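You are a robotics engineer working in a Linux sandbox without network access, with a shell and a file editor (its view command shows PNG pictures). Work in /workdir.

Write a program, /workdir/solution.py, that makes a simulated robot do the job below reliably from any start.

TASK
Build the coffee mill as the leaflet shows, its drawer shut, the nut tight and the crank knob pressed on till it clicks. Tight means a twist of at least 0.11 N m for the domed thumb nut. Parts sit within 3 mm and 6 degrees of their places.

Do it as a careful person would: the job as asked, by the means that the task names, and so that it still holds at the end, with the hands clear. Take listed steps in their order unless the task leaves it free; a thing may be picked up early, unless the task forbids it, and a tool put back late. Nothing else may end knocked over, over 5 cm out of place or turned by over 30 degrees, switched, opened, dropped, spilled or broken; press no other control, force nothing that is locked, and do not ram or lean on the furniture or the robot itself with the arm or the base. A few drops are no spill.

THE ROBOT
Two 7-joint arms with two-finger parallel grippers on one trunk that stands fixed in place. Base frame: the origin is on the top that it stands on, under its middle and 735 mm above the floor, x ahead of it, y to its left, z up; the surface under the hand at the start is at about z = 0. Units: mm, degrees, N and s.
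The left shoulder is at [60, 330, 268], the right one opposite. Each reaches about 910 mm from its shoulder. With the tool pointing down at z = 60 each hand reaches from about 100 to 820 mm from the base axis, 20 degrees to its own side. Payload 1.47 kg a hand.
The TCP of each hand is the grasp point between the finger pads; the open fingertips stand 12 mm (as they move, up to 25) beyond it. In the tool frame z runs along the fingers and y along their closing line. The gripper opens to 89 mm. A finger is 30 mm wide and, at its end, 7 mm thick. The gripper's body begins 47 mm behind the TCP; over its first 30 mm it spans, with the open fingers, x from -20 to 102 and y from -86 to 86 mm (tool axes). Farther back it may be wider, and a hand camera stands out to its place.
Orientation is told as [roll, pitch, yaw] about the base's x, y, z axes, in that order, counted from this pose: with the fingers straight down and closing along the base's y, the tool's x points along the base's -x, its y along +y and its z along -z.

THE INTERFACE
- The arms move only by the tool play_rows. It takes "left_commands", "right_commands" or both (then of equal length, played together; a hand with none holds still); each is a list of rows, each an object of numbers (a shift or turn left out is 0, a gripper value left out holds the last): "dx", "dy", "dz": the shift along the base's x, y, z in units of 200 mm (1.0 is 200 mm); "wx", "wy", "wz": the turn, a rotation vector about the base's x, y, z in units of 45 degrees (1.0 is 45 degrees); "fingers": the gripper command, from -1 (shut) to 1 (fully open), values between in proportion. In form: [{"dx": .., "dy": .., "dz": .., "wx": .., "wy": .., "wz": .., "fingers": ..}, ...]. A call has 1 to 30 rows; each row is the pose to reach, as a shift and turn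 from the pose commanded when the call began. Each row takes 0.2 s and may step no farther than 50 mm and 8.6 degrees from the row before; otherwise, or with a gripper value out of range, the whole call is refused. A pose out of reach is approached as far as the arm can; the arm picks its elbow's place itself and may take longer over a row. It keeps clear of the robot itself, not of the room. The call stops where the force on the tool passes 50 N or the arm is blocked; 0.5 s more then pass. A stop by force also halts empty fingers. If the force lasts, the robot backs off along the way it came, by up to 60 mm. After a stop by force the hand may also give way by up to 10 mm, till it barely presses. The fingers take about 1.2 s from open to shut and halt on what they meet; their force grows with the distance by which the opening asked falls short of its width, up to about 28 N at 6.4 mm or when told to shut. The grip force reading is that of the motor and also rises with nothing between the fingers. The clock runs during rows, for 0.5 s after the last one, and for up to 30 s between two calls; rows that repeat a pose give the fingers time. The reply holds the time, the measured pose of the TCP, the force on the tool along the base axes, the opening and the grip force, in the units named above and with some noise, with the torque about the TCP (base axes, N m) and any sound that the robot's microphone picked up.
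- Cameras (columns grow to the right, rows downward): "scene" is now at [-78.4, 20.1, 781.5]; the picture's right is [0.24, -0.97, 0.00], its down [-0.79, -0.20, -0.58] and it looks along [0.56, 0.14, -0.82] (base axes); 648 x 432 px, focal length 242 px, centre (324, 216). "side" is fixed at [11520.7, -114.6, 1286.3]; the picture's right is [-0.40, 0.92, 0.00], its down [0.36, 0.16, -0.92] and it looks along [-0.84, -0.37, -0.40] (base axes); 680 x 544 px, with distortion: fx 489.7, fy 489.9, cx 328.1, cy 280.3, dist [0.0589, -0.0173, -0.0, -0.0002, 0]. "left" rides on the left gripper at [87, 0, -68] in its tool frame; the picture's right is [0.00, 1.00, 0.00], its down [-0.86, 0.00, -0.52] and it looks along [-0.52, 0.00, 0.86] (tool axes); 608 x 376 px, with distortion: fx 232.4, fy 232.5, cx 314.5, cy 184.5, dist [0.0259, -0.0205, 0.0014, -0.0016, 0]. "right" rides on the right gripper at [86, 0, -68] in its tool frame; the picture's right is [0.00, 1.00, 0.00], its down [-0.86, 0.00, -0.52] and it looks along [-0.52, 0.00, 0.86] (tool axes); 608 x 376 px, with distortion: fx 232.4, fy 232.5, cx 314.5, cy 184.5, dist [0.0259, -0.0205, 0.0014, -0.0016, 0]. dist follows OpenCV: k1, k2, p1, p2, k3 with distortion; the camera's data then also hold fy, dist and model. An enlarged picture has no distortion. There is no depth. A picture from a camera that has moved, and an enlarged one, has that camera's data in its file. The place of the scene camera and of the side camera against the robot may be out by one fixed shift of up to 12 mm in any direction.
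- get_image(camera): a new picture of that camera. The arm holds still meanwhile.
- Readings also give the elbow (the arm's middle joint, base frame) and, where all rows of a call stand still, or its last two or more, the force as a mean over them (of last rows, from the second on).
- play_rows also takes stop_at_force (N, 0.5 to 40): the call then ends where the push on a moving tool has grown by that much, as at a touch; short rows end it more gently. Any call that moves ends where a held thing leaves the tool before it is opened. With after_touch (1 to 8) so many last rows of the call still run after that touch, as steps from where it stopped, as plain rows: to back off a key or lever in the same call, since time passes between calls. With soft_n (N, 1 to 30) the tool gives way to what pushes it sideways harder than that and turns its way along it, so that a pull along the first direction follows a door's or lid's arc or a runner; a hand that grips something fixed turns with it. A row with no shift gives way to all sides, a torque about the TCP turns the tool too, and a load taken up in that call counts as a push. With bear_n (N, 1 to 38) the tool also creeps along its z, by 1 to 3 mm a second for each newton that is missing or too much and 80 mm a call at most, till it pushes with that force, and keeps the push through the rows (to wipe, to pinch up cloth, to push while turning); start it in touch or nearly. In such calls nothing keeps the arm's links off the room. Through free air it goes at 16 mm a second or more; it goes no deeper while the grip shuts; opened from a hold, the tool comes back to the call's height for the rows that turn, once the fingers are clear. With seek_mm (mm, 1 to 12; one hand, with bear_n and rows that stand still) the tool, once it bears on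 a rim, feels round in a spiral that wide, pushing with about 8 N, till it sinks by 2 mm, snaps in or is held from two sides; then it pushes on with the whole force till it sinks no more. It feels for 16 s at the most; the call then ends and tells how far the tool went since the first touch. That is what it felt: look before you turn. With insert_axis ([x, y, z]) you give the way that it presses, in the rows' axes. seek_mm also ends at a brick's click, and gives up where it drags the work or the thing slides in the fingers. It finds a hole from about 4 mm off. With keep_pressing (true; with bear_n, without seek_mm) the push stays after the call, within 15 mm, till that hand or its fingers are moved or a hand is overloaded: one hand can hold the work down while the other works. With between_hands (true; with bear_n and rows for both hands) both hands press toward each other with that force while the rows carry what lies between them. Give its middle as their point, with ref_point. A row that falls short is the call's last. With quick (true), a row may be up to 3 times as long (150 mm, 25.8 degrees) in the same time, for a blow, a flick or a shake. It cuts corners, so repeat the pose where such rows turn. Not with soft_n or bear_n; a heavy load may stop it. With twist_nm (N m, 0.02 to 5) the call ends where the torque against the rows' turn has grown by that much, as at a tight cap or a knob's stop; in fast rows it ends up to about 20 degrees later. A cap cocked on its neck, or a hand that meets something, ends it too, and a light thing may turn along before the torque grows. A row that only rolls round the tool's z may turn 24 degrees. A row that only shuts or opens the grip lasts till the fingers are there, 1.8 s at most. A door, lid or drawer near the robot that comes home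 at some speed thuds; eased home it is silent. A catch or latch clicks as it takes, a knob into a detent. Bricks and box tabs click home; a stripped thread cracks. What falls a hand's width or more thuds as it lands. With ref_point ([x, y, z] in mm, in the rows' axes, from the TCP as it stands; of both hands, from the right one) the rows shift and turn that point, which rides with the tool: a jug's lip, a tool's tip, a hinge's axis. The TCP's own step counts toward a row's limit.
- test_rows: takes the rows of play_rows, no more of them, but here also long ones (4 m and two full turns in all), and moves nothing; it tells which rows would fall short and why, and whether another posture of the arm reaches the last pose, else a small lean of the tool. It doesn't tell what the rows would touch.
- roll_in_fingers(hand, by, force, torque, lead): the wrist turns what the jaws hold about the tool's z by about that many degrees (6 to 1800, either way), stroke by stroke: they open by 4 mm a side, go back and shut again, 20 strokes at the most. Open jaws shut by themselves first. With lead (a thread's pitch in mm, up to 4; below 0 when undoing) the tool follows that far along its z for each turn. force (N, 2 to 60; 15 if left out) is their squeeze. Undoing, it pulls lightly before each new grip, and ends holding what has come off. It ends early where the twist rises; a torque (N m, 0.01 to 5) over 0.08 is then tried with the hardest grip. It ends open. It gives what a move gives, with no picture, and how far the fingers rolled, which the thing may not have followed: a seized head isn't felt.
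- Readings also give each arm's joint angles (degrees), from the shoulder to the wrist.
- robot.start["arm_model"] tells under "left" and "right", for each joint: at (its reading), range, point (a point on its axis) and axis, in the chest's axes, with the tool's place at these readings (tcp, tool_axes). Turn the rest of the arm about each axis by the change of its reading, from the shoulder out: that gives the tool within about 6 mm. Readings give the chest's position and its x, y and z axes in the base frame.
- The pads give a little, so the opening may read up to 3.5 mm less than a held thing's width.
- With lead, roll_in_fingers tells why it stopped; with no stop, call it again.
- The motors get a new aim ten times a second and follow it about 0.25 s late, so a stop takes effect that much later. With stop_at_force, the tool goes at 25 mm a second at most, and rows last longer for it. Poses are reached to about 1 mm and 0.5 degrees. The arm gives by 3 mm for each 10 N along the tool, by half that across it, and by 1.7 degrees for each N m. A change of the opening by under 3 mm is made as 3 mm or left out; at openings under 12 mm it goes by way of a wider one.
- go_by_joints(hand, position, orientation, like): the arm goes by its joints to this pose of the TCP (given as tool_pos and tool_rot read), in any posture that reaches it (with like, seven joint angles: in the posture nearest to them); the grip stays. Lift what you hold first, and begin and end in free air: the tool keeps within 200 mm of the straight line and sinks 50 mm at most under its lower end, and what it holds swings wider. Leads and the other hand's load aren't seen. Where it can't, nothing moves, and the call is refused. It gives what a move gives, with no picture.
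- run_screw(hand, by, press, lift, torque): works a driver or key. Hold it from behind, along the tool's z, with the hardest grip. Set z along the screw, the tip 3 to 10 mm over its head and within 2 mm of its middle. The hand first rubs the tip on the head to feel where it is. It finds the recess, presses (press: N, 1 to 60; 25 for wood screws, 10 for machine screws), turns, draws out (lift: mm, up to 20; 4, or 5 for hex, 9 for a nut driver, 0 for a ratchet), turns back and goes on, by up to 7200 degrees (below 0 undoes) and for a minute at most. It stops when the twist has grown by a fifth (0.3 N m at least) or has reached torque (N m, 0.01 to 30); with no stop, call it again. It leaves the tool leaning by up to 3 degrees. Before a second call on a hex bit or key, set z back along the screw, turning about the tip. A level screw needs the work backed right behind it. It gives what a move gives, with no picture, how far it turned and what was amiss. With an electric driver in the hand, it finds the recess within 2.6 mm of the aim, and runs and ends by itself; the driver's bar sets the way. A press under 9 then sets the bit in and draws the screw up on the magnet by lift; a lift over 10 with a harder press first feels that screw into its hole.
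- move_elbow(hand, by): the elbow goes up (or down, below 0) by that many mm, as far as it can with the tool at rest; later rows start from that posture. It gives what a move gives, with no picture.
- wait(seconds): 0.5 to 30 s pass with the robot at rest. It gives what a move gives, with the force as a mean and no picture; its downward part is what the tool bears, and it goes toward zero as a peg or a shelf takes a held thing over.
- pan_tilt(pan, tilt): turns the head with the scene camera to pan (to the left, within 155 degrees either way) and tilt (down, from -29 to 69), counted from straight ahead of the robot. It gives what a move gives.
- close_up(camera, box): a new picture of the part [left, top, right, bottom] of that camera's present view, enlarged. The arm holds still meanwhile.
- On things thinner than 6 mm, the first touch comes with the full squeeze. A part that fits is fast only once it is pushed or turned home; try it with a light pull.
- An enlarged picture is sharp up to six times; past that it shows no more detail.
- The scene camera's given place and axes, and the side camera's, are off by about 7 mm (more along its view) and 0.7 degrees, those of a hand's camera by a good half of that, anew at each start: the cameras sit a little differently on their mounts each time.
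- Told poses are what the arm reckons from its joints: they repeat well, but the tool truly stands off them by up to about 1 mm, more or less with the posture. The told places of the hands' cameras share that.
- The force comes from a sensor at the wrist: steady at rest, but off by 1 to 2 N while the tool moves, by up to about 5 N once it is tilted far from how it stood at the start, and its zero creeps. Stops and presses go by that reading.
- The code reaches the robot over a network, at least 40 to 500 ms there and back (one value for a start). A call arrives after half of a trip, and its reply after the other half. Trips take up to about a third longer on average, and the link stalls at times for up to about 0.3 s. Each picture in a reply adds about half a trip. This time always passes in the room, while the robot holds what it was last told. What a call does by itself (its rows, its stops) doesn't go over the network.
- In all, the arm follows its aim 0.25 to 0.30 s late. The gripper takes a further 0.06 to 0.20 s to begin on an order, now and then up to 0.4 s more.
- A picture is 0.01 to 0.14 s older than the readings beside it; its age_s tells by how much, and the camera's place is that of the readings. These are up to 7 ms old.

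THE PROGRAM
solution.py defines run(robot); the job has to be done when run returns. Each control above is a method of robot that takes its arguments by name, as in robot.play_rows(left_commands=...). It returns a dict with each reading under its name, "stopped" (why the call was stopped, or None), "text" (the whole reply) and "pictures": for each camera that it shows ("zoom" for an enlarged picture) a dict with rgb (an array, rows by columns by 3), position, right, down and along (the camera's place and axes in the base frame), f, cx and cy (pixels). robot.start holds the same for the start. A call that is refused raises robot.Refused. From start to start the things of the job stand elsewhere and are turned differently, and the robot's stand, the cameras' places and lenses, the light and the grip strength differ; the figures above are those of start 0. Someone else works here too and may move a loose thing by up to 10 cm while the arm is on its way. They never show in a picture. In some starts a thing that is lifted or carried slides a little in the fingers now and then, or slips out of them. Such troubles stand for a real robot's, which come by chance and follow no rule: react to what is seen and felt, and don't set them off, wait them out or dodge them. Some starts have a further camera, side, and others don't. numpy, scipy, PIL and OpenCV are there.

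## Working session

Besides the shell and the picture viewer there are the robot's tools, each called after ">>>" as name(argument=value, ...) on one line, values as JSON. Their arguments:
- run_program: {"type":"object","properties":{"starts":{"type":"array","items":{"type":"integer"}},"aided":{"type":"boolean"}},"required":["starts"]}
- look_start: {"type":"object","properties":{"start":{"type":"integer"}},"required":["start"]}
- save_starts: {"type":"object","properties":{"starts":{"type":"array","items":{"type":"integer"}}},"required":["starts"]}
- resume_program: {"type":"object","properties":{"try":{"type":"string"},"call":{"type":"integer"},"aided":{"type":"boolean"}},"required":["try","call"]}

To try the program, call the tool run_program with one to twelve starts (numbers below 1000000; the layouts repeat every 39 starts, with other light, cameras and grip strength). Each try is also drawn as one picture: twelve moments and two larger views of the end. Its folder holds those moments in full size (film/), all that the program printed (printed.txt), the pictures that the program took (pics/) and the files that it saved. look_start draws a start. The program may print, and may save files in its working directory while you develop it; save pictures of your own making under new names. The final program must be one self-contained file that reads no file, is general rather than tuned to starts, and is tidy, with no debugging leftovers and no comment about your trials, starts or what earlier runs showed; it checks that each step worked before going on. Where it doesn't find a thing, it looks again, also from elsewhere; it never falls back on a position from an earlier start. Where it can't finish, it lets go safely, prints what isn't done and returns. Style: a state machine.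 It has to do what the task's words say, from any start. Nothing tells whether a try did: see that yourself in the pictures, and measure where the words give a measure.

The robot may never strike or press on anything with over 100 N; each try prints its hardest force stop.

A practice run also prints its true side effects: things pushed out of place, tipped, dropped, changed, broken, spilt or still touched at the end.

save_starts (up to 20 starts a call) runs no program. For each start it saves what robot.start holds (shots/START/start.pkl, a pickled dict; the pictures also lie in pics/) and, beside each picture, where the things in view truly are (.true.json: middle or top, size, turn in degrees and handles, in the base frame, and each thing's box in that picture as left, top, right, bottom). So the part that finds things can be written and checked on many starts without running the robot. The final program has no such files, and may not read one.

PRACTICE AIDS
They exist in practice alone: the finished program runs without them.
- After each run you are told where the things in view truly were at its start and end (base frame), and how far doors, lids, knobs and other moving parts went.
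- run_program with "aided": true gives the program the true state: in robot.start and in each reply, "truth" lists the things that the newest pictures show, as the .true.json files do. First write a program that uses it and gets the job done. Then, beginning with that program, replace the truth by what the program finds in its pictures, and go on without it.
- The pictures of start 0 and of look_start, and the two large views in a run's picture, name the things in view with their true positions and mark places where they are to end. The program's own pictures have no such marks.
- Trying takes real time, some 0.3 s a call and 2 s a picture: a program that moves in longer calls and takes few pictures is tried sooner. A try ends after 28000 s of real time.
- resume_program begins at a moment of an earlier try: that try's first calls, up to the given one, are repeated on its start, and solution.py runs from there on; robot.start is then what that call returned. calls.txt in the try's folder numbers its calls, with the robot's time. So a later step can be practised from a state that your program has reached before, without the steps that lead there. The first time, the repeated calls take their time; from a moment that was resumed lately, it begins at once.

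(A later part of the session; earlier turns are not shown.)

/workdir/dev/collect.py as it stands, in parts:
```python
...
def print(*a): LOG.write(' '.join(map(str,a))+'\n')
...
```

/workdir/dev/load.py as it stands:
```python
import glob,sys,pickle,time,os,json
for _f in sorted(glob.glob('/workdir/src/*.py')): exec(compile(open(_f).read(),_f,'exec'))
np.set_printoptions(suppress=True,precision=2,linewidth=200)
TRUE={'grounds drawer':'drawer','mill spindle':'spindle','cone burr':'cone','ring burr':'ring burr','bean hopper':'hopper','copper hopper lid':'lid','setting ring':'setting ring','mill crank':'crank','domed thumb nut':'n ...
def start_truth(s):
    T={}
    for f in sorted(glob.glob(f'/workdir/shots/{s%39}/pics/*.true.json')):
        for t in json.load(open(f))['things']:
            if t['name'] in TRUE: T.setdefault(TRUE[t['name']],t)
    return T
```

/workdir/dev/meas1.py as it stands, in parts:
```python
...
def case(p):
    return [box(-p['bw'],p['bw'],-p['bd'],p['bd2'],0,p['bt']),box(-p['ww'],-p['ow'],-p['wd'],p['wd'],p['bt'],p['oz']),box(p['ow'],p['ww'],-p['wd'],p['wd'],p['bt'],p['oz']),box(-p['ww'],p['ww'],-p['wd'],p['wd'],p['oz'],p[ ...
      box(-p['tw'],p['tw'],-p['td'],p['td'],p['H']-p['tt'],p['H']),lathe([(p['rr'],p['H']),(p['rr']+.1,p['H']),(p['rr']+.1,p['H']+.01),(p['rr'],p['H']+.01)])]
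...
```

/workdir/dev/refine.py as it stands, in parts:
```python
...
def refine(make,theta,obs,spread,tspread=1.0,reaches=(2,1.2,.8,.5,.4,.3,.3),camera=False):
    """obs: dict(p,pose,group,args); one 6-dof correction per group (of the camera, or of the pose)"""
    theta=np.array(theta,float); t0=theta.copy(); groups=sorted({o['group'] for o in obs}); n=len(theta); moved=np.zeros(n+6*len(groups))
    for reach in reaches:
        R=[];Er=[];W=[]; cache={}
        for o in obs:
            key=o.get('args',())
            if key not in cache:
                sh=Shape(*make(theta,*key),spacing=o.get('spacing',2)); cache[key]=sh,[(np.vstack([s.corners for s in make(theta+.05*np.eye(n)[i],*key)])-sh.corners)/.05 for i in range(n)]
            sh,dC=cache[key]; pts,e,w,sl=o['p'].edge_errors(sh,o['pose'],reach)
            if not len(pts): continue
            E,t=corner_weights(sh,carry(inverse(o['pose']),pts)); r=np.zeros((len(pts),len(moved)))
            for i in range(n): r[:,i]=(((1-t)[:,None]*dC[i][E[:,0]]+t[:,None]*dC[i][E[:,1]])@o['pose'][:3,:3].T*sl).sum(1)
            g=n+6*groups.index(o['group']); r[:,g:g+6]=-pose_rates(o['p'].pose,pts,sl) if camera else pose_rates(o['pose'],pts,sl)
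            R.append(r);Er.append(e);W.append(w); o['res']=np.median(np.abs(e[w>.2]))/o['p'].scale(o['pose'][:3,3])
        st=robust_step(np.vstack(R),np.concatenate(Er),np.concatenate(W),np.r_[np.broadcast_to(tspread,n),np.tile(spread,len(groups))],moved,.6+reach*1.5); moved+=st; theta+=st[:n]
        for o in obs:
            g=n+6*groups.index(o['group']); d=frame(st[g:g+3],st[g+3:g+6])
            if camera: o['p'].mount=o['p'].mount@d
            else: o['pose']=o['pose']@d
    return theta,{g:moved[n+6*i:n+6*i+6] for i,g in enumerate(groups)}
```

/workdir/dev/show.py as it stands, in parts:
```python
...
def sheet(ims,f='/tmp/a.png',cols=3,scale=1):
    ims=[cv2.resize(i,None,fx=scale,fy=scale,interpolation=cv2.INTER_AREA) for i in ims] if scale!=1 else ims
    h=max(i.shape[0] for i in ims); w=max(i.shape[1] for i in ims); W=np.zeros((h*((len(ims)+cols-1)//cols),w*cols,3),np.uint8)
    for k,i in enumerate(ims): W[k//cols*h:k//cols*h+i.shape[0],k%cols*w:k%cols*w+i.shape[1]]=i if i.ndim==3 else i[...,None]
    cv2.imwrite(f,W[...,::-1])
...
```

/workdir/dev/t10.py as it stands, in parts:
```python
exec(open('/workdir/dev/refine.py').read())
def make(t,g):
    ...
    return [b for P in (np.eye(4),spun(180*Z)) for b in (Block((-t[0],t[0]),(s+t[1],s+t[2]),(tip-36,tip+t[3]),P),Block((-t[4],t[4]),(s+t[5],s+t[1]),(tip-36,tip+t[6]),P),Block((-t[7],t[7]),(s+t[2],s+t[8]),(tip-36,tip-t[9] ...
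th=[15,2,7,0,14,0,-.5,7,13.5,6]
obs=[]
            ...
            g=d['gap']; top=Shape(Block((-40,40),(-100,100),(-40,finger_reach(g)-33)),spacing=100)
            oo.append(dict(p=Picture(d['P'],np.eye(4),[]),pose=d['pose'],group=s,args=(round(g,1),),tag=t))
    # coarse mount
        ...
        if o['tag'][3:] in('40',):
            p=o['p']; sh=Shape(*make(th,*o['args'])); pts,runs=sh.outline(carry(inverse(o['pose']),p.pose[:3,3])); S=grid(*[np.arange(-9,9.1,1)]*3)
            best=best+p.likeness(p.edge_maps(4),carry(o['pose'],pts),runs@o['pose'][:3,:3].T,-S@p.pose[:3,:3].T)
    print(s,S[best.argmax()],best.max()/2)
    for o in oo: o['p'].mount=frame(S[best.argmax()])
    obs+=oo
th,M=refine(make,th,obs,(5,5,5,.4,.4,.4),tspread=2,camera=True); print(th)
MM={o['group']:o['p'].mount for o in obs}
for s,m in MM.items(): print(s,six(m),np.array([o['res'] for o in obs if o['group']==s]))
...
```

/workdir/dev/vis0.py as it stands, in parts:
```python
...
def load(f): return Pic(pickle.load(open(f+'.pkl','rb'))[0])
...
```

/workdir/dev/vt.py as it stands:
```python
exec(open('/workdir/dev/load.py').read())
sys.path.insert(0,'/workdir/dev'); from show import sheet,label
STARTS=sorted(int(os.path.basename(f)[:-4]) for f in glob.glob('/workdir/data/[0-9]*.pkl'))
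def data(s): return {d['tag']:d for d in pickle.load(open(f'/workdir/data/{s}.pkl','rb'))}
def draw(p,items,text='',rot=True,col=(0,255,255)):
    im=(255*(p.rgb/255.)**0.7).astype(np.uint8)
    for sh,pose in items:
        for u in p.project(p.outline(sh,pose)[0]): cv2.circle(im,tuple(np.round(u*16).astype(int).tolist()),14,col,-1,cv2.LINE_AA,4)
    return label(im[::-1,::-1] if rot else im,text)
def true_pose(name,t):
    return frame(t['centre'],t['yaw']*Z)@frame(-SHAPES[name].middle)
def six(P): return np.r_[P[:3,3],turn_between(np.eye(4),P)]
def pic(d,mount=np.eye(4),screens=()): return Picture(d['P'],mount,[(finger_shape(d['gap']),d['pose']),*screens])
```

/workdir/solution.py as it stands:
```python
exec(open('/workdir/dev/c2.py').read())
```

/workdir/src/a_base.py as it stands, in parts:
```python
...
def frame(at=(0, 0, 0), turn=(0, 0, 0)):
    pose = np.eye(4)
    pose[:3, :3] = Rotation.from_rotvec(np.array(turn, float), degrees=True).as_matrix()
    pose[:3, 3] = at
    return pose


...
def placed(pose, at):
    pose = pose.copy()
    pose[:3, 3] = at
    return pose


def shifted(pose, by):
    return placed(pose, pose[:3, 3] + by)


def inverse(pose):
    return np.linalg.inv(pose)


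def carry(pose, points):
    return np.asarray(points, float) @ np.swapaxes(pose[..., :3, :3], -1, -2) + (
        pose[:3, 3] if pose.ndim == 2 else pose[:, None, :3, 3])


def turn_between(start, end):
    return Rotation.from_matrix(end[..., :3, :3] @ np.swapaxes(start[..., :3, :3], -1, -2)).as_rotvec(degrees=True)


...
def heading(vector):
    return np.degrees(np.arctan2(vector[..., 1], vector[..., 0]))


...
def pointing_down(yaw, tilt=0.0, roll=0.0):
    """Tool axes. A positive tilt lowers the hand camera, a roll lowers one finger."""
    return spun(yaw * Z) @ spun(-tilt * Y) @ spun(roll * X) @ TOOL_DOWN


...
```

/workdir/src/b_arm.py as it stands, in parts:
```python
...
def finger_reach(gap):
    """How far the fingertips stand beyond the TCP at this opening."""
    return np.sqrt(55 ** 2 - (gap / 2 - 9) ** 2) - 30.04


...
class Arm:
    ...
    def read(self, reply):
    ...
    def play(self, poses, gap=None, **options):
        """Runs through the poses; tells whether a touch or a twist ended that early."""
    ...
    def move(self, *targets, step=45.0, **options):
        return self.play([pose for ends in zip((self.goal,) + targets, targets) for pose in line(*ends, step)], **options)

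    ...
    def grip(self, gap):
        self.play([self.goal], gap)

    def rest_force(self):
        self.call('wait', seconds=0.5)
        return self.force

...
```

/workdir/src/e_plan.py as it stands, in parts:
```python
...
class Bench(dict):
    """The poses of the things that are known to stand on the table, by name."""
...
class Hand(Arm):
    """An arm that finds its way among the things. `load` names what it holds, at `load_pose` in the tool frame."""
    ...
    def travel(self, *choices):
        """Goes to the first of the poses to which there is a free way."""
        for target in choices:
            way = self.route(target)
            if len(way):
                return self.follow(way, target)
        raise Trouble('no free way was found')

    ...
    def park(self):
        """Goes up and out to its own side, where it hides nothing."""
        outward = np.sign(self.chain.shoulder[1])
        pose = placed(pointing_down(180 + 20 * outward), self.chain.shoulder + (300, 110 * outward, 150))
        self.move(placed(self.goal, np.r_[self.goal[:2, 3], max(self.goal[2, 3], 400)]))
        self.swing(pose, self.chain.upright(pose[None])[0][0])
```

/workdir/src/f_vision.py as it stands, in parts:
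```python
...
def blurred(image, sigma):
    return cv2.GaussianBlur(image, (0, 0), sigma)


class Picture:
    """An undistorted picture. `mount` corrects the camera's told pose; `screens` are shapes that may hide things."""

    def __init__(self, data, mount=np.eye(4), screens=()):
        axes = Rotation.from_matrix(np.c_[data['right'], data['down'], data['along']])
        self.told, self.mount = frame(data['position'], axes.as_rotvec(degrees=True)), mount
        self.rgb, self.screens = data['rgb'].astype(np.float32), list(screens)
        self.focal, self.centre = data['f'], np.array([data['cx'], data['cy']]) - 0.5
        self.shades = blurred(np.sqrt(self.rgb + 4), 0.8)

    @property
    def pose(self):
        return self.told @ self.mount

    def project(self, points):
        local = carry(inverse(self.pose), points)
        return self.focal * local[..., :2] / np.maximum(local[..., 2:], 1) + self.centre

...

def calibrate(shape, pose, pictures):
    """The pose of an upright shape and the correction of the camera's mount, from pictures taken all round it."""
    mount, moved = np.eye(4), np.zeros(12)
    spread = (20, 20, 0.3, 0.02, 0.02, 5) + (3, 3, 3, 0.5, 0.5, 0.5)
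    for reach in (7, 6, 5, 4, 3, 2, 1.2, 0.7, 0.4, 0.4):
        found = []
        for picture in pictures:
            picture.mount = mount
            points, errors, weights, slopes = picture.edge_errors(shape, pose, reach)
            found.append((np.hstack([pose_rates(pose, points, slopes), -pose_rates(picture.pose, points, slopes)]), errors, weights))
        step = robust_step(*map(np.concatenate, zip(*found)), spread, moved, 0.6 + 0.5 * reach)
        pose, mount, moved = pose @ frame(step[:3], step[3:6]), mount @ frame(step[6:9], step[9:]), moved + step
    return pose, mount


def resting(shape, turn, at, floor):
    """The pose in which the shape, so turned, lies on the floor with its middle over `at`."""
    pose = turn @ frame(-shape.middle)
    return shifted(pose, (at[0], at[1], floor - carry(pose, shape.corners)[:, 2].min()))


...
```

View /tmp/a.png

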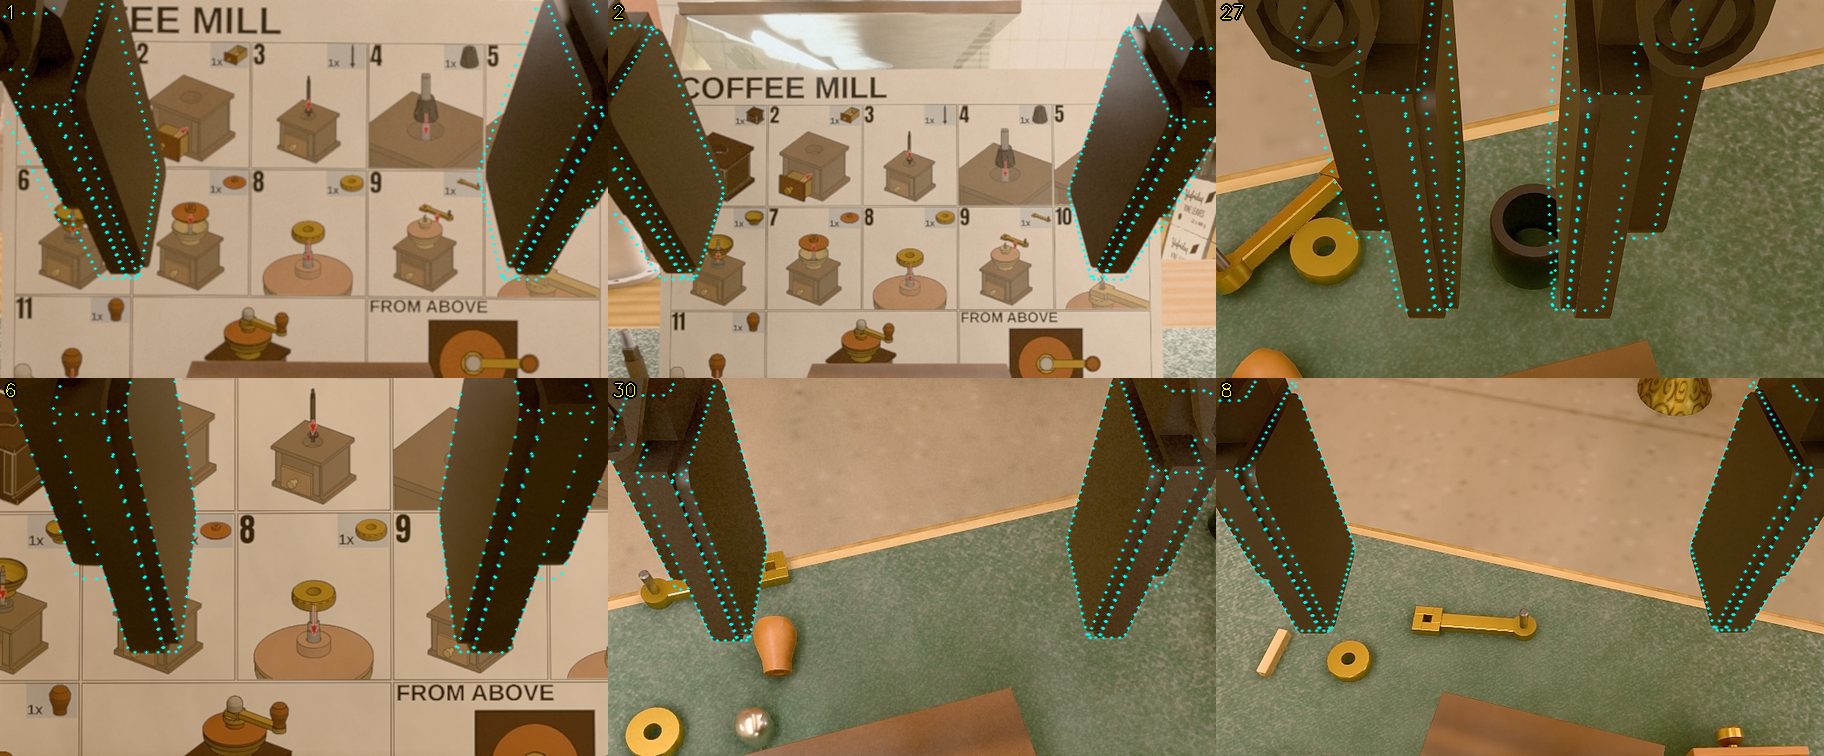

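```bash
cd /workdir; python3 - <<'E'
exec(open('/workdir/dev/vt.py').read())
for s in (1,27):
    D={d['tag']:d for d in pickle.load(open(f'/workdir/data/f{s}.pkl','rb'))}
    for t,d in D.items():
        p=Picture(d['P']); print(s,t,six(inverse(d['pose']@CAMERA_IN_TOOL)@p.told),round(p.focal,1),p.centre,d['gap'])
    a,b=D['f0_40']['P']['rgb'],D['f3_40']['P']['rgb']
    if s==1: ims=[]
    ims.append(np.dstack([a[...,1],b[...,1],b[...,1]]))
sheet(ims,cols=2,scale=1.4)
E
```

```text
1 cal0 [-0.72  0.17  0.97 -0.1  -0.08  0.01] 502.4 [302.3 311. ] 88.7
1 f0_70 [-0.82  0.08  1.02 -0.1  -0.08  0.01] 555.2 [303.8  16.8] 70.0
1 f0_40 [-0.82  0.08  1.02 -0.1  -0.08  0.01] 723.9 [304.3  -9.4] 40.1
1 f0_15 [-0.72  0.17  0.97 -0.1  -0.07  0.  ] 731.5 [304.3  -6.8] 15.0
1 f0_89 [-0.32  0.09  1.24 -0.11 -0.09  0.  ] 455.8 [303.1  24.8] 88.7
1 cal1 [ 0.58 -0.12  0.76 -0.16  0.01  0.06] 502.4 [304.5 313.2] 88.7
1 cal2 [-0.84 -0.07 -0.17  0.03 -0.05  0.02] 500.6 [303.4 312.8] 88.7
1 cal3 [ 0.58 -0.88  0.16 -0.03  0.07  0.1 ] 502.4 [304.5 313.2] 88.7
1 f3_70 [ 0.58 -0.88  0.16 -0.03  0.07  0.1 ] 555.2 [303.8  16.8] 70.0
1 f3_40 [ 0.53 -0.67  0.13 -0.03  0.07  0.1 ] 723.9 [304.3  -9.4] 40.1
1 f3_15 [ 0.56 -0.79  0.19 -0.02  0.07  0.1 ] 731.5 [304.3  -6.8] 15.0
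1 f3_89 [ 0.56 -0.76  0.1  -0.02  0.07  0.09] 455.8 [303.1  24.8] 88.7
27 cal0 [ 0.41  0.21  0.67 -0.08  0.02 -0.01] 502.4 [304.5 313.2] 88.8
27 f0_70 [ 0.41  0.21  0.67 -0.08  0.02 -0.01] 555.2 [303.8  16.8] 70.0
27 f0_40 [ 0.41  0.21  0.67 -0.08  0.02 -0.01] 723.9 [304.3  -9.4] 40.0
27 f0_15 [ 0.41  0.21  0.67 -0.08  0.02 -0.01] 731.5 [304.3  -6.8] 14.8
27 f0_89 [ 0.6   0.16  0.58 -0.09 -0.06  0.04] 455.8 [303.1  24.8] 88.8
27 cal1 [ 0.7  -0.66 -0.59 -0.07  0.03  0.08] 502.4 [302.3 313.2] 88.8
27 cal2 [-0.45  0.66  0.6  -0.03 -0.06 -0.03] 502.4 [304.5 313.2] 88.8
27 cal3 [-0.7  -0.76 -0.27  0.03  0.    0.04] 500.6 [303.4 312.8] 88.8
27 f3_70 [-0.7  -0.76 -0.27  0.03  0.    0.04] 555.2 [303.8  16.8] 69.6
27 f3_40 [-0.7  -0.73 -0.36  0.03  0.    0.03] 723.9 [304.3  -9.4] 39.6
27 f3_15 [-0.7  -0.76 -0.27  0.03  0.    0.03] 731.5 [304.3  -6.8] 14.8
27 f3_89 [-0.61 -0.79 -0.28  0.03  0.    0.02] 455.8 [303.1  24.8] 88.8
```

View /tmp/a.png

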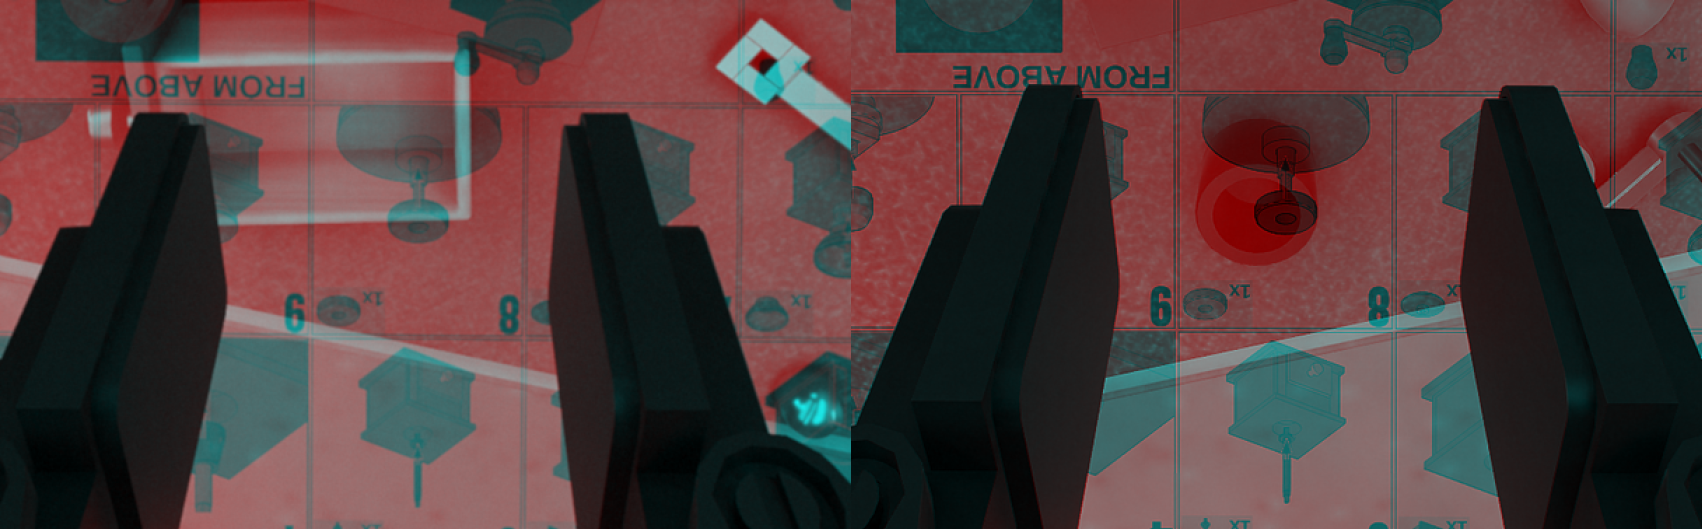

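```bash
cd /workdir; python3 - <<'E'
exec(open('/workdir/dev/vt.py').read())
for s in (1,27,2,30):
    D={d['tag']:d for d in pickle.load(open(f'/workdir/data/f{s}.pkl','rb'))}
    O=[];A=[]
    for t,d in D.items():
        if t[0]=='c':
            p=Picture(d['P']); O.append(p.told[:3,3]-d['pose'][:3,3]); A.append(np.c_[d['pose'][:3,:3],np.eye(3)]); print(s,t,p.told[:3,3]-(d['pose']@CAMERA_IN_TOOL)[:3,3],turn_between(d['pose']@CAMERA_IN_TOOL,p.told),d['pose'][:3,3])
    x,res,*_=np.linalg.lstsq(np.vstack(A),np.concatenate(O),rcond=None); print(x,res)
E
```

```text
1 cal0 [-0.72 -0.93 -0.32] [-0.1   0.03 -0.07] [555.  233.6 229.7]
1 cal1 [-0.35 -0.7  -0.56] [-0.09  0.14 -0.03] [605.7 165.5 242.1]
1 cal2 [-0.17 -0.84  0.05] [-0.02  0.03 -0.05] [502.9 152.2 241.4]
1 cal3 [-0.37 -0.89 -0.46] [-0.    0.1  -0.07] [544.4 191.4 245. ]
[ 86.72  -0.11 -67.67  -0.4   -0.78  -0.01] [0.32]
27 cal0 [-0.41  0.68 -0.14] [0.08 0.01 0.03] [ 544.6 -233.7  230.1]
27 cal1 [-0.87  0.7  -0.15] [ 0.08 -0.07 -0.02] [ 492.7 -152.2  241.6]
27 cal2 [-0.73  0.66  0.14] [ 0.06  0.02 -0.03] [ 595.6 -165.9  242. ]
27 cal3 [-0.47  0.97 -0.02] [ 0.02 -0.02 -0.03] [ 534.2 -192.   244.6]
[ 86.93  -0.02 -67.58  -0.64   0.68   0.41] [0.17]
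2 cal0 [0.81 0.76 0.47] [ 0.02  0.02 -0.05] [ 544.9 -283.8  230.7]
2 cal1 [1.07 0.72 0.31] [ 0.01 -0.08 -0.04] [ 500.1 -228.5  241.6]
2 cal2 [0.78 0.34 0.47] [ 0.04  0.04 -0.08] [ 595.6 -215.4  241.7]
2 cal3 [0.56 0.49 0.25] [-0.05  0.02 -0.07] [ 476.8 -220.5  235.4]
[ 86.42   0.1  -68.24   0.93   0.56   0.1 ] [0.08]
30 cal0 [-0.19  1.44  0.64] [ 0.08 -0.07 -0.07] [ 545.2 -233.9  230.1]
30 cal1 [0.13 1.19 0.45] [ 0.05 -0.06 -0.01] [ 493.1 -152.1  241.5]
30 cal2 [-0.32  1.32  0.84] [ 0.05  0.06 -0.08] [ 595.8 -165.7  241.7]
30 cal3 [-0.26  1.36  0.28] [-0.06  0.03  0.01] [ 534.7 -191.7  244.6]
[ 86.63  -0.05 -67.56  -0.16   1.24   0.94] [0.17]
```

```bash
cd /workdir; python3 - <<'E'
f='src/f_vision.py'; s=open(f).read()
a=s.index('class Picture'); b=s.index('    def project')
s=s[:a]+'''class Picture:
    """An undistorted picture, taken from `pose`. `screens` are shapes, with their poses, that may hide things."""

    def __init__(self, data, pose, screens=()):
        self.rgb, self.pose, self.screens = data['rgb'].astype(np.float32), pose, list(screens)
        self.focal, self.centre = data['f'], np.array([data['cx'], data['cy']]) - 0.5
        self.shades = blurred(np.sqrt(self.rgb + 4), 0.8)

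'''+s[b:]
a=s.index('def calibrate'); b=s.index('def resting')
s=s[:a]+s[b:]
open(f,'w').write(s)
f='dev/vt.py'; s=open(f).read()
s=s.replace("Picture(d['P'],mount,[","Picture(d['P'],d['pose']@CAMERA_IN_TOOL@mount,[")
open(f,'w').write(s)
f='dev/refine.py'; s=open(f).read()
s=s.replace("o['p'].mount=o['p'].mount@d","o['p'].pose=o['p'].pose@d")
open(f,'w').write(s)
f='dev/t10.py'; s=open(f).read()
s=s.replace("Picture(d['P'],np.eye(4),[]),pose=d['pose']","Picture(d['P'],CAMERA_IN_TOOL,[]),pose=np.eye(4)").replace("o['p'].mount=frame","o['p'].pose=CAMERA_IN_TOOL@frame").replace("o['p'].mount for","inverse(CAMERA_IN_TOOL)@o['p'].pose for").replace("np.arange(-9,9.1,1)]*3","np.arange(-12,12.1,1)]*3").replace("th=[15,2,7,0,14,0,-.5,7,13.5,6]","th=[15,2.2,7.2,0,14.5,0,0,7,14,6]")
open(f,'w').write(s)
E
python3 dev/t10.py
```

```text
1 [5. 0. 5.] 0.4799635577677307
2 [-4.  2.  4.] 0.5308190796671226
27 [-1.  4. 12.] 0.5139015352479462
19 [-1. -4. -2.] 0.4821980914797566
6 [ 2. -2. 11.] 0.4743680498288212
30 [ 1. -4. -2.] 0.6180192380671268
8 [ 1. -3.  1.] 0.5165526842113868
36 [-6. -1.  9.] 0.5052376094140631
[15.59  2.11  7.09  0.45 14.67  0.02  1.27  7.34 14.11  8.42]
1 [ 5.08  1.17  4.12  0.92 -0.11 -0.04] [0.04 0.05 0.07 0.12 0.06 0.09 0.1  0.21]
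2 [-3.57  0.48  4.48 -0.67 -0.07 -0.03] [0.05 0.04 0.09 0.06 0.13 0.05 0.12 0.09]
27 [-0.78  3.71 12.26  0.22 -0.34 -0.11] [0.1  0.05 0.08 0.13 0.05 0.08 0.05 0.05]
19 [-0.29 -2.47 -2.6   0.7   0.06  0.52] [0.07 0.05 0.12 0.09 0.05 0.04 0.1  0.11]
6 [ 1.41 -2.71 12.26  0.04  0.44 -0.02] [0.04 0.06 0.06 0.06 0.05 0.05 0.05 0.09]
30 [ 1.08 -3.46 -2.71  0.4   0.23  0.45] [0.07 0.06 0.07 0.06 0.07 0.05 0.06 0.08]
8 [ 0.62 -2.07  0.56  0.6   0.01  0.13] [0.06 0.12 0.07 0.08 0.06 0.11 0.06 0.17]
36 [-4.92 -1.94  9.05 -0.33 -0.45  0.01] [0.04 0.05 0.09 0.05 0.05 0.04 0.09 0.15]
[-0.17 -0.91  4.68  0.23 -0.03  0.11]
```

View /tmp/a.png

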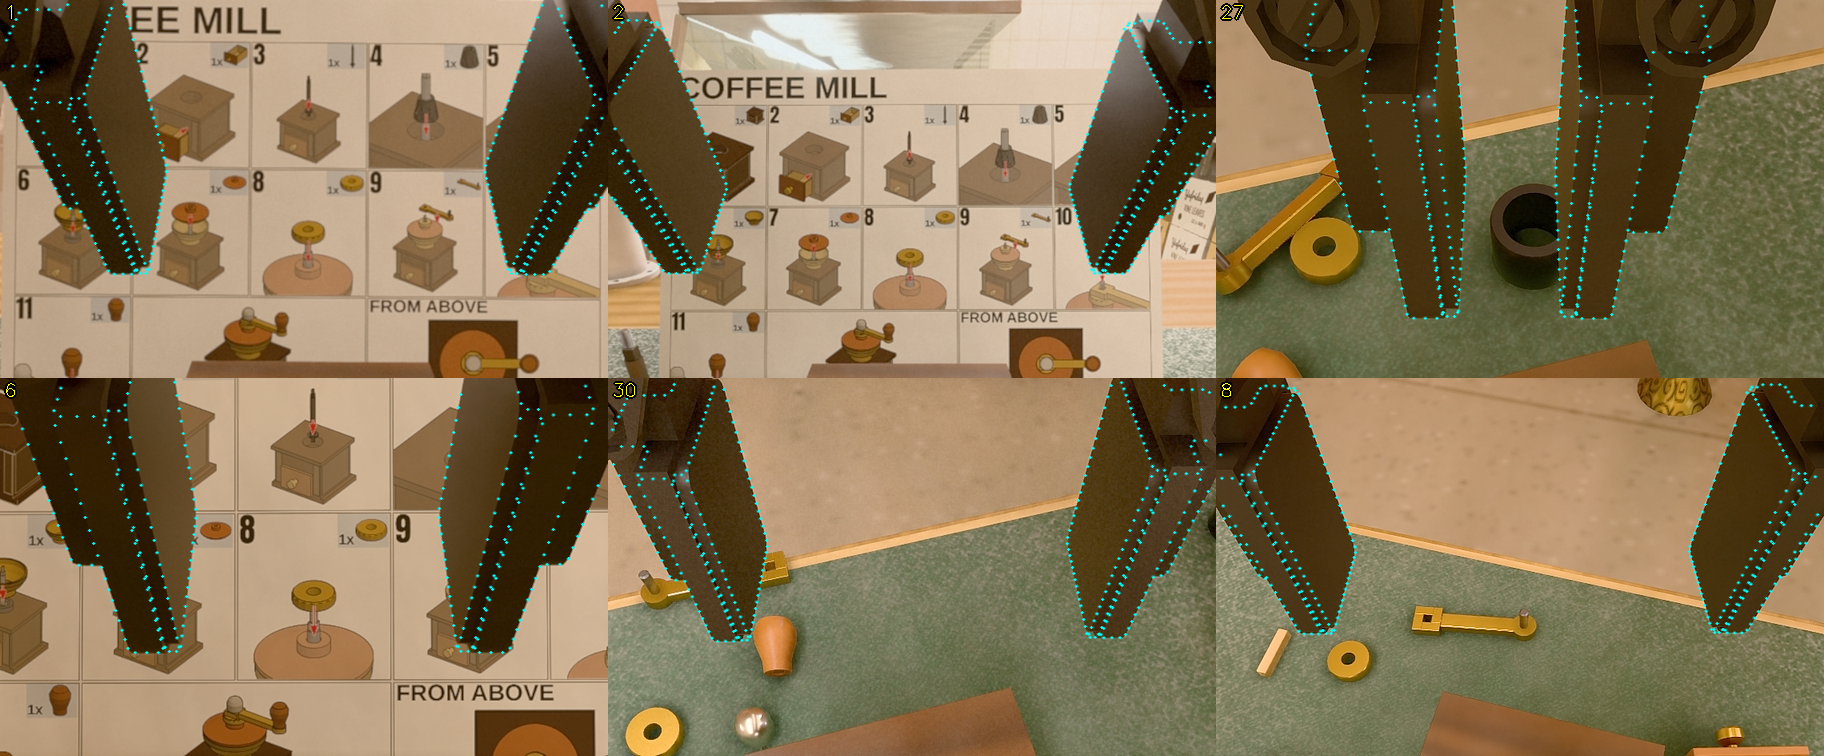

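```bash
cd /workdir; cat > dev/t11.py <<'E'
exec(open('/workdir/dev/refine.py').read())
th,MM=pickle.load(open('/workdir/data/fing.pkl','rb')); A=[];B=[]
for s,m in MM.items():
    D={d['tag']:d for d in pickle.load(open(f'/workdir/data/f{s}.pkl','rb'))}
    T=start_truth(s); c0=frame(T['case']['centre'][:2]+[9],T['case']['yaw']*Z); o=[]
    for i in range(4):
        d=D['cal%d'%i]; p=pic(d,m); c=fit(CASE_TOP,c0,[p],(5,5,5,1,1,2),reaches=(4,3,2,1.2,.7,.4,.4)); e=carry(c,(0,0,98))-carry(c0,(0,0,98))
        o+=[e@p.pose[:3,:3],turn_between(c0,c)@p.pose[:3,:3]]; A.append(np.r_[o[-2],o[-1],e])
    print(s,*[np.round(x,1) for x in o])
print(np.mean(A,0),np.std(A,0))
E
python3 dev/t11.py
```

```text
1 [ 0.9 -3.1  0.7] [ 0.6 -0.   0.3] [ 0.5 -1.1 -5.8] [2.4 0.3 0.8] [ 0.9 -1.   2.3] [ 0.1 -0.2  0.1] [-1.4 -1.1  1.4] [ 0.5 -0.7 -0. ]
2 [-1.5 -1.7  1. ] [-0.  -0.2 -0.1] [-2.1 -0.5  2.3] [-0.  -0.3 -0. ] [-0.6 -0.3 -5. ] [ 2.  -0.3 -0.4] [ 1.7 -2.2  1.1] [-0.2 -0.2  0.1]
27 [-0.1 -1.1  3. ] [-0.2 -0.1 -0.1] [-0.5 -1.   2.8] [-0.2  0.1  0. ] [-1.3  0.4 -1.2] [ 1.  -0.4 -0.4] [-0.1 -0.9  2.9] [-0.5 -0.4 -0.2]
19 [-0.6 -3.5  2.6] [ 0.3 -0.1 -0. ] [ 0.3 -1.2 -3.9] [1.8 0.6 0.7] [ 1.1 -3.   2.9] [0.2 0.5 0.2] [ 0.2 -1.4  3.1] [ 0.1 -0.3  0. ]
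6 [-1.2 -1.9  1.4] [ 0.1 -0.3 -0. ] [-1.2 -1.   3.1] [-0.1  0.1  0.2] [-0.7 -0.9 -2.4] [ 1.1 -0.9 -0.5] [ 1.  -0.9  2.4] [-0.3 -0.1  0. ]
30 [-0.2 -2.4  2. ] [ 0.1 -0.2 -0. ] [-1.6 -1.3  3.1] [0.  0.1 0.1] [-0.5 -0.8 -3.6] [ 1.6 -0.9 -0.6] [ 0.7 -0.7  3.2] [-0.3 -0.2 -0. ]
8 [ 0.2 -2.2  2.2] [ 0.1 -0.1  0. ] [-0.1 -1.1 -0.5] [1.  0.2 0.4] [ 1.2 -1.8  3.1] [0.  0.3 0. ] [-0.2 -1.   2.8] [-0.2 -0.3 -0. ]
36 [ 0.1 -2.   2.1] [-0.1 -0.1 -0. ] [-1.4 -1.1  3.2] [-0.3 -0.   0. ] [-0.6  0.2 -3.5] [ 1.6  0.1 -0.2] [ 0.5 -0.   3.5] [-0.5 -0.6 -0.2]
[-0.2  -1.3   1.02  0.36 -0.14  0.    1.38 -0.03 -1.71] [0.93 0.89 2.68 0.77 0.34 0.28 1.32 0.87 2.07]
```

```bash
cd /workdir; ls runs | head -20 | tr '\n' ' '; grep -il touch runs/00*/printed.txt; for r in 003 004 005; do echo "== $r"; cut -c1-190 runs/${r}_start0/printed.txt | head -24; done
```

```text
003_start3 004_start0 005_start0 006_start0 007_start0 008_start0 009_start0 010_start0 011_start0 012_start0 013_start0 014_start0 015_start0 016_start0 017_start0 018_start0 019_start0 020_start0 021_start0 022_start0 == 003
== 004
/workdir/runs/004_start0 ['.link', 'solution.py', 'printed.txt', 'pics'] True 3.13.15 (main, Aug  5 2026, 12:25:43) [GCC 15.3.0]
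['Refused', 'start']
3.09 times; it has an f, cx and cy of its own {'position': array([-78.4,  20.1, 781.5]), 'right': array([ 0.2394, -0.9709,  0.    ]), 'down': array([-0.7925, -0.1954, -0.5778]), 'along': arr
time: 3.8
left_tool_pos: [371.5, 327.0, 306.2]
left_tool_rot: [0.0, -0.1, 0.0]
left_force: [0.0, 0.1, 0.1]
left_moment: [-0.02, 0.0, -0.01]
left_finger_gap: 88.9
left_grasp_force: 0.0
left_joint angles: [43.1, -40.2, -30.8, 133.2, -19.5, 83.1, -159.0]
left_elbow: [-35.1, 455.1, 521.1]
right_tool_pos: [400.2, -329.3, 380.2]
right_tool_rot: [0.0, 0.0, 0.0]
right_force: [0.0, -0.1, 0.1]
right_moment: [0.01, 0.01, -0.01]
right_finger_gap: 88.9
right_grasp_force: 0.1
right_joint angles: [13.8, -26.2, -10.0, 116.5, -4.4, 89.3, -175.2]
right_elbow: [-18.1, -359.1, 554.1]
right joints allow a turn about the tool's z of: [360.0, 0.0]
chest position: [-0.0, 0.1, 268.0]
chest axes: [[1.0, 0.0, 0.0], [0.0, 1.0, 0.0], [0.0, 0.0, 1.0]]
head pan, tilt: [13.9, 54.7]
== 005
 t 3.2 right [400.4, -329.3, 380.5] [0.0, 0.0, 0.0] F [0.0, 0.1, 0.0] M [-0.02, 0.01, 0.0] gap 88.9 gf 0.1 q [13.8, -26.1, -10.0, 116.4, -4.4, 89.4, -175.2] stop None []
 t 4.8 left [450.5, 330.0, 329.4] [0.0, 0.1, 0.0] F [0.1, 0.1, -0.1] M [-0.02, 0.02, 0.0] gap 88.9 gf 0.0 q [48.4, -23.4, -39.4, 117.3, -14.7, 81.6, -166.3] stop None []
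like [ 9.  4.  0. 95. -0. 81. 99.] True
joints t 11.1 left [555.2, 249.7, 329.8] [0.0, 0.1, -90.0] F [0.0, 0.1, -0.1] M [-0.01, 0.0, 0.0] gap 88.9 gf 0.0 q [11.2, 4.4, -2.1, 95.0, 0.0, 80.6, 99.2] stop None []
[555.         111.7965591  346.25454704]
 t 13.1 left [554.6, 111.4, 346.6] [-0.2, -35.2, -90.0] F [-0.5, 0.2, 0.2] M [-0.05, -0.04, 0.03] gap 88.9 gf 0.1 q [10.1, 4.5, 0.2, 99.5, 36.4, 72.8, 90.2] stop None []cut: runs/003_start0/printed.txt: No such file or directory
```

```bash
cd /workdir; grep -hiE "as much as|touch" runs/00[5-9]_start0/printed.txt runs/01[0-9]_start0/printed.txt | cut -c1-170 | head -20; grep -n -B3 -A12 "stop_at_force" runs/006_start0/solution.py runs/007_start0/solution.py | cut -c1-200 | head -60
```

```text
push t 66.7 left [555.9, 308.5, 78.4] [0.0, 0.1, -90.0] F [0.8, -1.0, 2.0] M [-0.04, -0.03, 0.0] gap 5.9 gf 0.5 q [12.4, 17.5, -10.1, 121.6, 4.4, 41.2, 89.4] stop stopped
insert t 99.5 left [555.9, 151.5, 181.2] [-0.2, 0.2, -90.2] F [0.0, 0.0, 0.4] M [0.01, 0.05, 0.01] gap 10.1 gf 27.6 q [12.5, 13.6, 7.9, 108.0, -2.3, 58.8, 111.2] stop sto
 t 90.6 left [739.0, 60.0, 53.8] [0.0, 18.3, -179.6] F [0.1, -0.3, 0.6] M [-0.02, 0.07, -0.01] gap 44.1 gf 0.1 q [165.6, -84.7, -96.5, 68.5, -97.8, 75.5, 56.4] stop stopp
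 t 106.6 left [464.3, 230.7, 122.5] [0.7, 19.6, 179.9] F [-0.3, 1.4, -0.5] M [0.02, 0.08, -0.01] gap 23.8 gf 27.8 q [102.3, -82.9, -76.3, 146.8, -92.9, 84.1, 70.6] stop s
 t 113.1 left [469.1, 232.8, 97.6] [-0.2, -0.2, 179.6] F [-2.6, 3.7, 6.1] M [-0.16, -0.01, -0.05] gap 47.6 gf 0.0 q [112.9, -81.3, -80.9, 130.5, -77.4, 91.5, 63.8] stop s
insert t 29.1 left [556.1, 278.0, 67.1] [0.5, 0.0, 90.1] F [-0.1, 0.1, -0.8] M [-0.01, -0.02, 0.0] gap 58.9 gf 27.9 q [-0.6, 19.3, 6.8, 120.9, -3.3, 40.5, -81.6] stop sto
stopped: stopped in row 7 (left hand): the force on the tool changed by as much as was asked; the commanded pose now lies on the row's line, as far along as the tool got
insert t 44.6 left [555.5, 273.0, 66.6] [0.0, -0.1, -41.1] F [0.3, 0.5, -0.7] M [0.03, 0.01, 0.03] gap 58.9 gf 27.4 q [-60.7, 94.7, 99.3, 114.9, -90.5, 100.3, -167.4] sto
[0.2, 0.4, -0.6] t 44.6 left [555.5, 273.0, 66.6] [0.0, -0.1, -41.1] F [0.3, 0.5, -0.7] M [0.03, 0.01, 0.03] gap 58.9 gf 27.4 q [-60.7, 94.7, 99.3, 114.9, -90.5, 100.3, -
19 play_  t 44.2 [555.8, 283.2, 75.4] [-0.1, -0.2, -90.2] F [0.2, -0.5, 1.3] M [-0.03, 0.03, 0.0] gap 0.0 TOUCH
4 play_ push t 52.0 [554.4, 245.7, 64.5] [0.0, 0.0, -89.8] F [0.3, 1.2, 0.0] M [-0.01, 0.01, -0.01] gap 0.0 TOUCH
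19 play_  t 79.1 [413.4, 260.4, 47.2] [-0.2, 18.1, -180.0] F [-0.9, 0.3, 1.5] M [-0.04, 0.07, -0.01] gap 21.1 TOUCH
11 play_  t 123.1 [641.8, 356.0, 37.2] [0.1, 45.1, 175.1] F [0.2, 0.3, 0.6] M [-0.03, 0.1, -0.04] gap 39.8 TOUCH
25 play_ insert t 151.0 [556.0, 151.5, 180.7] [0.1, 0.1, -89.9] F [0.0, 0.0, 0.4] M [0.01, 0.06, 0.01] gap 10.1 TOUCH
14 play_ down t 241.6 [556.0, 106.9, 164.8] [-6.1, 0.0, 180.0] F [0.0, -0.7, 0.5] M [0.03, 0.03, -0.01] gap 5.5 TOUCH stops so far: 1, the hardest at 71 N
32 play_ down t 273.8 [556.4, 152.1, 185.8] [0.1, 0.0, 140.1] F [-0.2, -0.1, 0.8] M [0.06, 0.0, 0.0] gap 25.4 TOUCH stops so far: 1, the hardest at 71 N
50 play_ down t 306.2 [556.3, 151.1, 198.1] [-0.1, -25.0, 140.0] F [-0.2, -0.8, 0.5] M [0.11, -0.03, -0.04] gap 33.5 TOUCH stops so far: 1, the hardest at 71 N
69 play_ down t 339.5 [557.2, 152.2, 207.4] [0.2, -22.1, 179.9] F [-0.5, -0.3, 0.7] M [0.08, -0.07, -0.01] gap 21.8 TOUCH stops so far: 1, the hardest at 71 N
```

```bash
cd /workdir; cat > dev/c3.py <<'E'
exec(open('/workdir/dev/load.py').read())
def run(robot):
    s=int(os.getcwd().split('start')[-1]); bench=Bench(); L=open('log.txt','w',1)
    hands={k:Hand(robot,k,bench) for k in('left','right')}
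    T=start_truth(s); case=frame(T['case']['centre'][:2]+[9],T['case']['yaw']*Z); board=case@inverse(CASE_ON_BOARD)
    bench['case']=case; bench['easel']=board@EASEL_ON_BOARD; bench['stand']=board@STAND_ON_BOARD; bench['spindle']=bench['stand']@frame((0,0,18))
    for h in hands.values(): h.park()
    A=hands['left' if case[1,3]>0 else 'right']
    for pt,g in (((0,-40,98),20),((0,-40,98),85),({1:(-120,-150,0),30:(-60,-170,0)}[s],20)):
        p=carry(case,pt); G=placed(pointing_down(heading(case[:,1])+180),p+finger_reach(g)*Z)
        A.grip(g); A.travel(shifted(G,45*Z)); A.move(shifted(G,4*Z)); f0=A.rest_force()[2]; o=[]
        for dz in np.arange(2,-6,-1.):
            A.play([shifted(G,dz*Z)]*3); o.append('%.0f: %.1f %.1fN'%(dz,A.pose[2,3]-finger_reach(A.gap),A.force[2]-f0))
            if A.force[2]-f0>7: break
        print(pt,A.gap,*o,sep=' | ',file=L); A.move(shifted(G,45*Z))
E
echo "exec(open('/workdir/dev/c3.py').read())" > solution.py
```

```text
(no output)
```

>>> run_program(starts=[1,30], aided=true)

```text
start 1: the program crashed; ended at 42 s after 26 calls; force stops 0; side effects: none; picture: runs/029_start1/film.png
truly, at the start (base frame, mm): grounds drawer middle [562.0, 282.0, 34.0], turned 106.0 degrees; mill spindle middle [715.0, 108.0, 73.0], turned 180.0 degrees; cone burr middle [857.0, 109.0, 22.0], turned 45.0 degrees; ring burr middle [755.0, 168.0, 24.0], turned -135.0 degrees; bean hopper middle [405.0, 125.0, 31.0], turned 20.0 degrees; copper hopper lid middle [241.0, 97.0, 21.0], turned 117.0 degrees; setting ring middle [244.0, 348.0, 13.0], turned 177.0 degrees; mill crank middle [376.0, 244.0, 26.0], turned 158.0 degrees; domed thumb nut middle [340.0, 361.0, 19.0], turned -2.0 degrees; wooden crank knob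 middle [274.0, 224.0, 21.0], turned -128.0 degrees; coffee mill leaflet middle [555.0, -63.0, 142.0], turned 180.0 degrees; inlaid mill case middle [555.0, 152.0, 58.0], turned 180.0 degrees; coffee mill board middle [555.0, 108.0, 14.0], turned 180.0 degrees
truly, at the end (base frame, mm): grounds drawer middle [562.0, 282.0, 34.0], turned 106.0 degrees; mill spindle middle [715.0, 108.0, 73.0], turned 180.0 degrees; cone burr middle [857.0, 109.0, 22.0], turned 45.0 degrees; ring burr middle [755.0, 168.0, 24.0], turned -135.0 degrees; bean hopper middle [405.0, 125.0, 31.0], turned 20.0 degrees; copper hopper lid middle [241.0, 97.0, 21.0], turned 117.0 degrees; setting ring middle [244.0, 348.0, 13.0], turned 177.0 degrees; mill crank middle [376.0, 244.0, 26.0], turned 158.0 degrees; domed thumb nut middle [340.0, 361.0, 19.0], turned -2.0 degrees; wooden crank knob middle [274.0, 224.0, 21.0], turned -128.0 degrees; inlaid mill case middle [555.0, 152.0, 58.0], turned 180.0 degrees; coffee mill board middle [555.0, 108.0, 14.0], turned 180.0 degrees; coffee mill leaflet middle [555.0, -63.0, 142.0], turned 180.0 degrees
Traceback (most recent call last):
  File "<string>", line 15, in run
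  File "/workdir/src/b_arm.py", line 129, in move
    return self.play([pose for ends in zip((self.goal,) + targets, targets) for pose in line(*ends, step)], **options)
           ~~~~~~~~~^^^^^^^^^^^^^^^^^^^^^^^^^^^^^^^^^^^^^^^^^^^^^^^^^^^^^^^^^^^^^^^^^^^^^^^^^^^^^^^^^^^^^^^^^^^^^^^^^^
  File "/workdir/src/b_arm.py", line 118, in play
    self.give_up_goal(stopped)
    ~~~~~~~~~~~~~~~~~^^^^^^^^^
  File "/workdir/src/b_arm.py", line 101, in give_up_goal
    raise (Slipped if 'left the tool' in reason else Trouble)(reason)
<run_path>.Slipped: stopped in row 2 (left hand): the held thing left the tool; the commanded pose is now the measured one

start 30: the program ran to its end; ended at 57 s after 40 calls; force stops 0; side effects: none; picture: runs/029_start30/film.png
truly, at the start (base frame, mm): grounds drawer middle [261.0, -223.0, 34.0], turned 173.0 degrees; mill spindle middle [385.0, -108.0, 73.0], turned 0.0 degrees; cone burr middle [252.0, -118.0, 22.0], turned -120.0 degrees; ring burr middle [257.0, -330.0, 24.0], turned -172.0 degrees; bean hopper middle [703.0, -148.0, 31.0], turned -44.0 degrees; copper hopper lid middle [879.0, -115.0, 21.0], turned -47.0 degrees; setting ring middle [676.0, -278.0, 13.0], turned -179.0 degrees; mill crank middle [624.0, -381.0, 22.0], turned -1.0 degrees; domed thumb nut middle [616.0, -265.0, 19.0], turned 60.0 degrees; wooden crank knob middle [593.0, -315.0, 21.0], turned -9.0 degrees; coffee mill leaflet middle [545.0, 63.0, 142.0], turned 0.0 degrees; inlaid mill case middle [545.0, -152.0, 58.0], turned 0.0 degrees; coffee mill board middle [545.0, -108.0, 14.0], turned 0.0 degrees
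truly, at the end (base frame, mm): grounds drawer middle [261.0, -223.0, 34.0], turned 173.0 degrees; mill spindle middle [385.0, -108.0, 73.0], turned 0.0 degrees; cone burr middle [252.0, -118.0, 22.0], turned -120.0 degrees; ring burr middle [257.0, -330.0, 24.0], turned -172.0 degrees; bean hopper middle [703.0, -148.0, 31.0], turned -44.0 degrees; copper hopper lid middle [879.0, -115.0, 21.0], turned -47.0 degrees; setting ring middle [676.0, -278.0, 13.0], turned -179.0 degrees; mill crank middle [624.0, -381.0, 22.0], turned -1.0 degrees; domed thumb nut middle [616.0, -265.0, 19.0], turned 60.0 degrees; wooden crank knob middle [593.0, -315.0, 21.0], turned -9.0 degrees; inlaid mill case middle [545.0, -152.0, 58.0], turned 0.0 degrees; coffee mill board middle [545.0, -108.0, 14.0], turned 0.0 degrees; green ray tile middle [505.0, -235.0, -287.0], turned -4.0 degrees; coffee mill leaflet middle [545.0, 63.0, 142.0], turned 0.0 degrees; white wedge tile middle [415.0, -235.0, -287.0], turned -4.0 degrees; white wedge tile middle [512.0, -169.0, -287.0], turned -170.0 degrees
```

```bash
cd /workdir; cat runs/029*/log.txt
```

```text
(0, -40, 98) | 19.7 | 2: 108.8 0.0N | 1: 108.1 0.0N | 0: 108.1 2.2N | -1: 107.9 4.5N | -2: 108.0 6.5N | -3: 107.9 7.6N
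(0, -40, 98) | 83.0 | 2: 109.1 0.0N | 1: 108.2 0.4N | 0: 108.1 1.8N | -1: 107.9 4.0N | -2: 107.9 5.4N | -3: 108.1 8.4N
(0, -40, 98) | 20.3 | 2: 109.3 -0.2N | 1: 108.1 -0.1N | 0: 107.3 0.8N | -1: 107.2 2.1N | -2: 107.1 4.3N | -3: 107.1 5.7N | -4: 107.2 8.0N
(0, -40, 98) | 81.5 | 2: 109.8 0.1N | 1: 108.4 0.1N | 0: 107.5 0.1N | -1: 107.2 1.8N | -2: 107.1 4.3N | -3: 107.0 4.6N | -4: 107.2 11.7N
(-60, -170, 0) | 20.0 | 2: 11.2 0.0N | 1: 10.1 -0.2N | 0: 9.4 0.3N | -1: 9.4 2.4N | -2: 9.4 4.9N | -3: 9.4 7.2N
```

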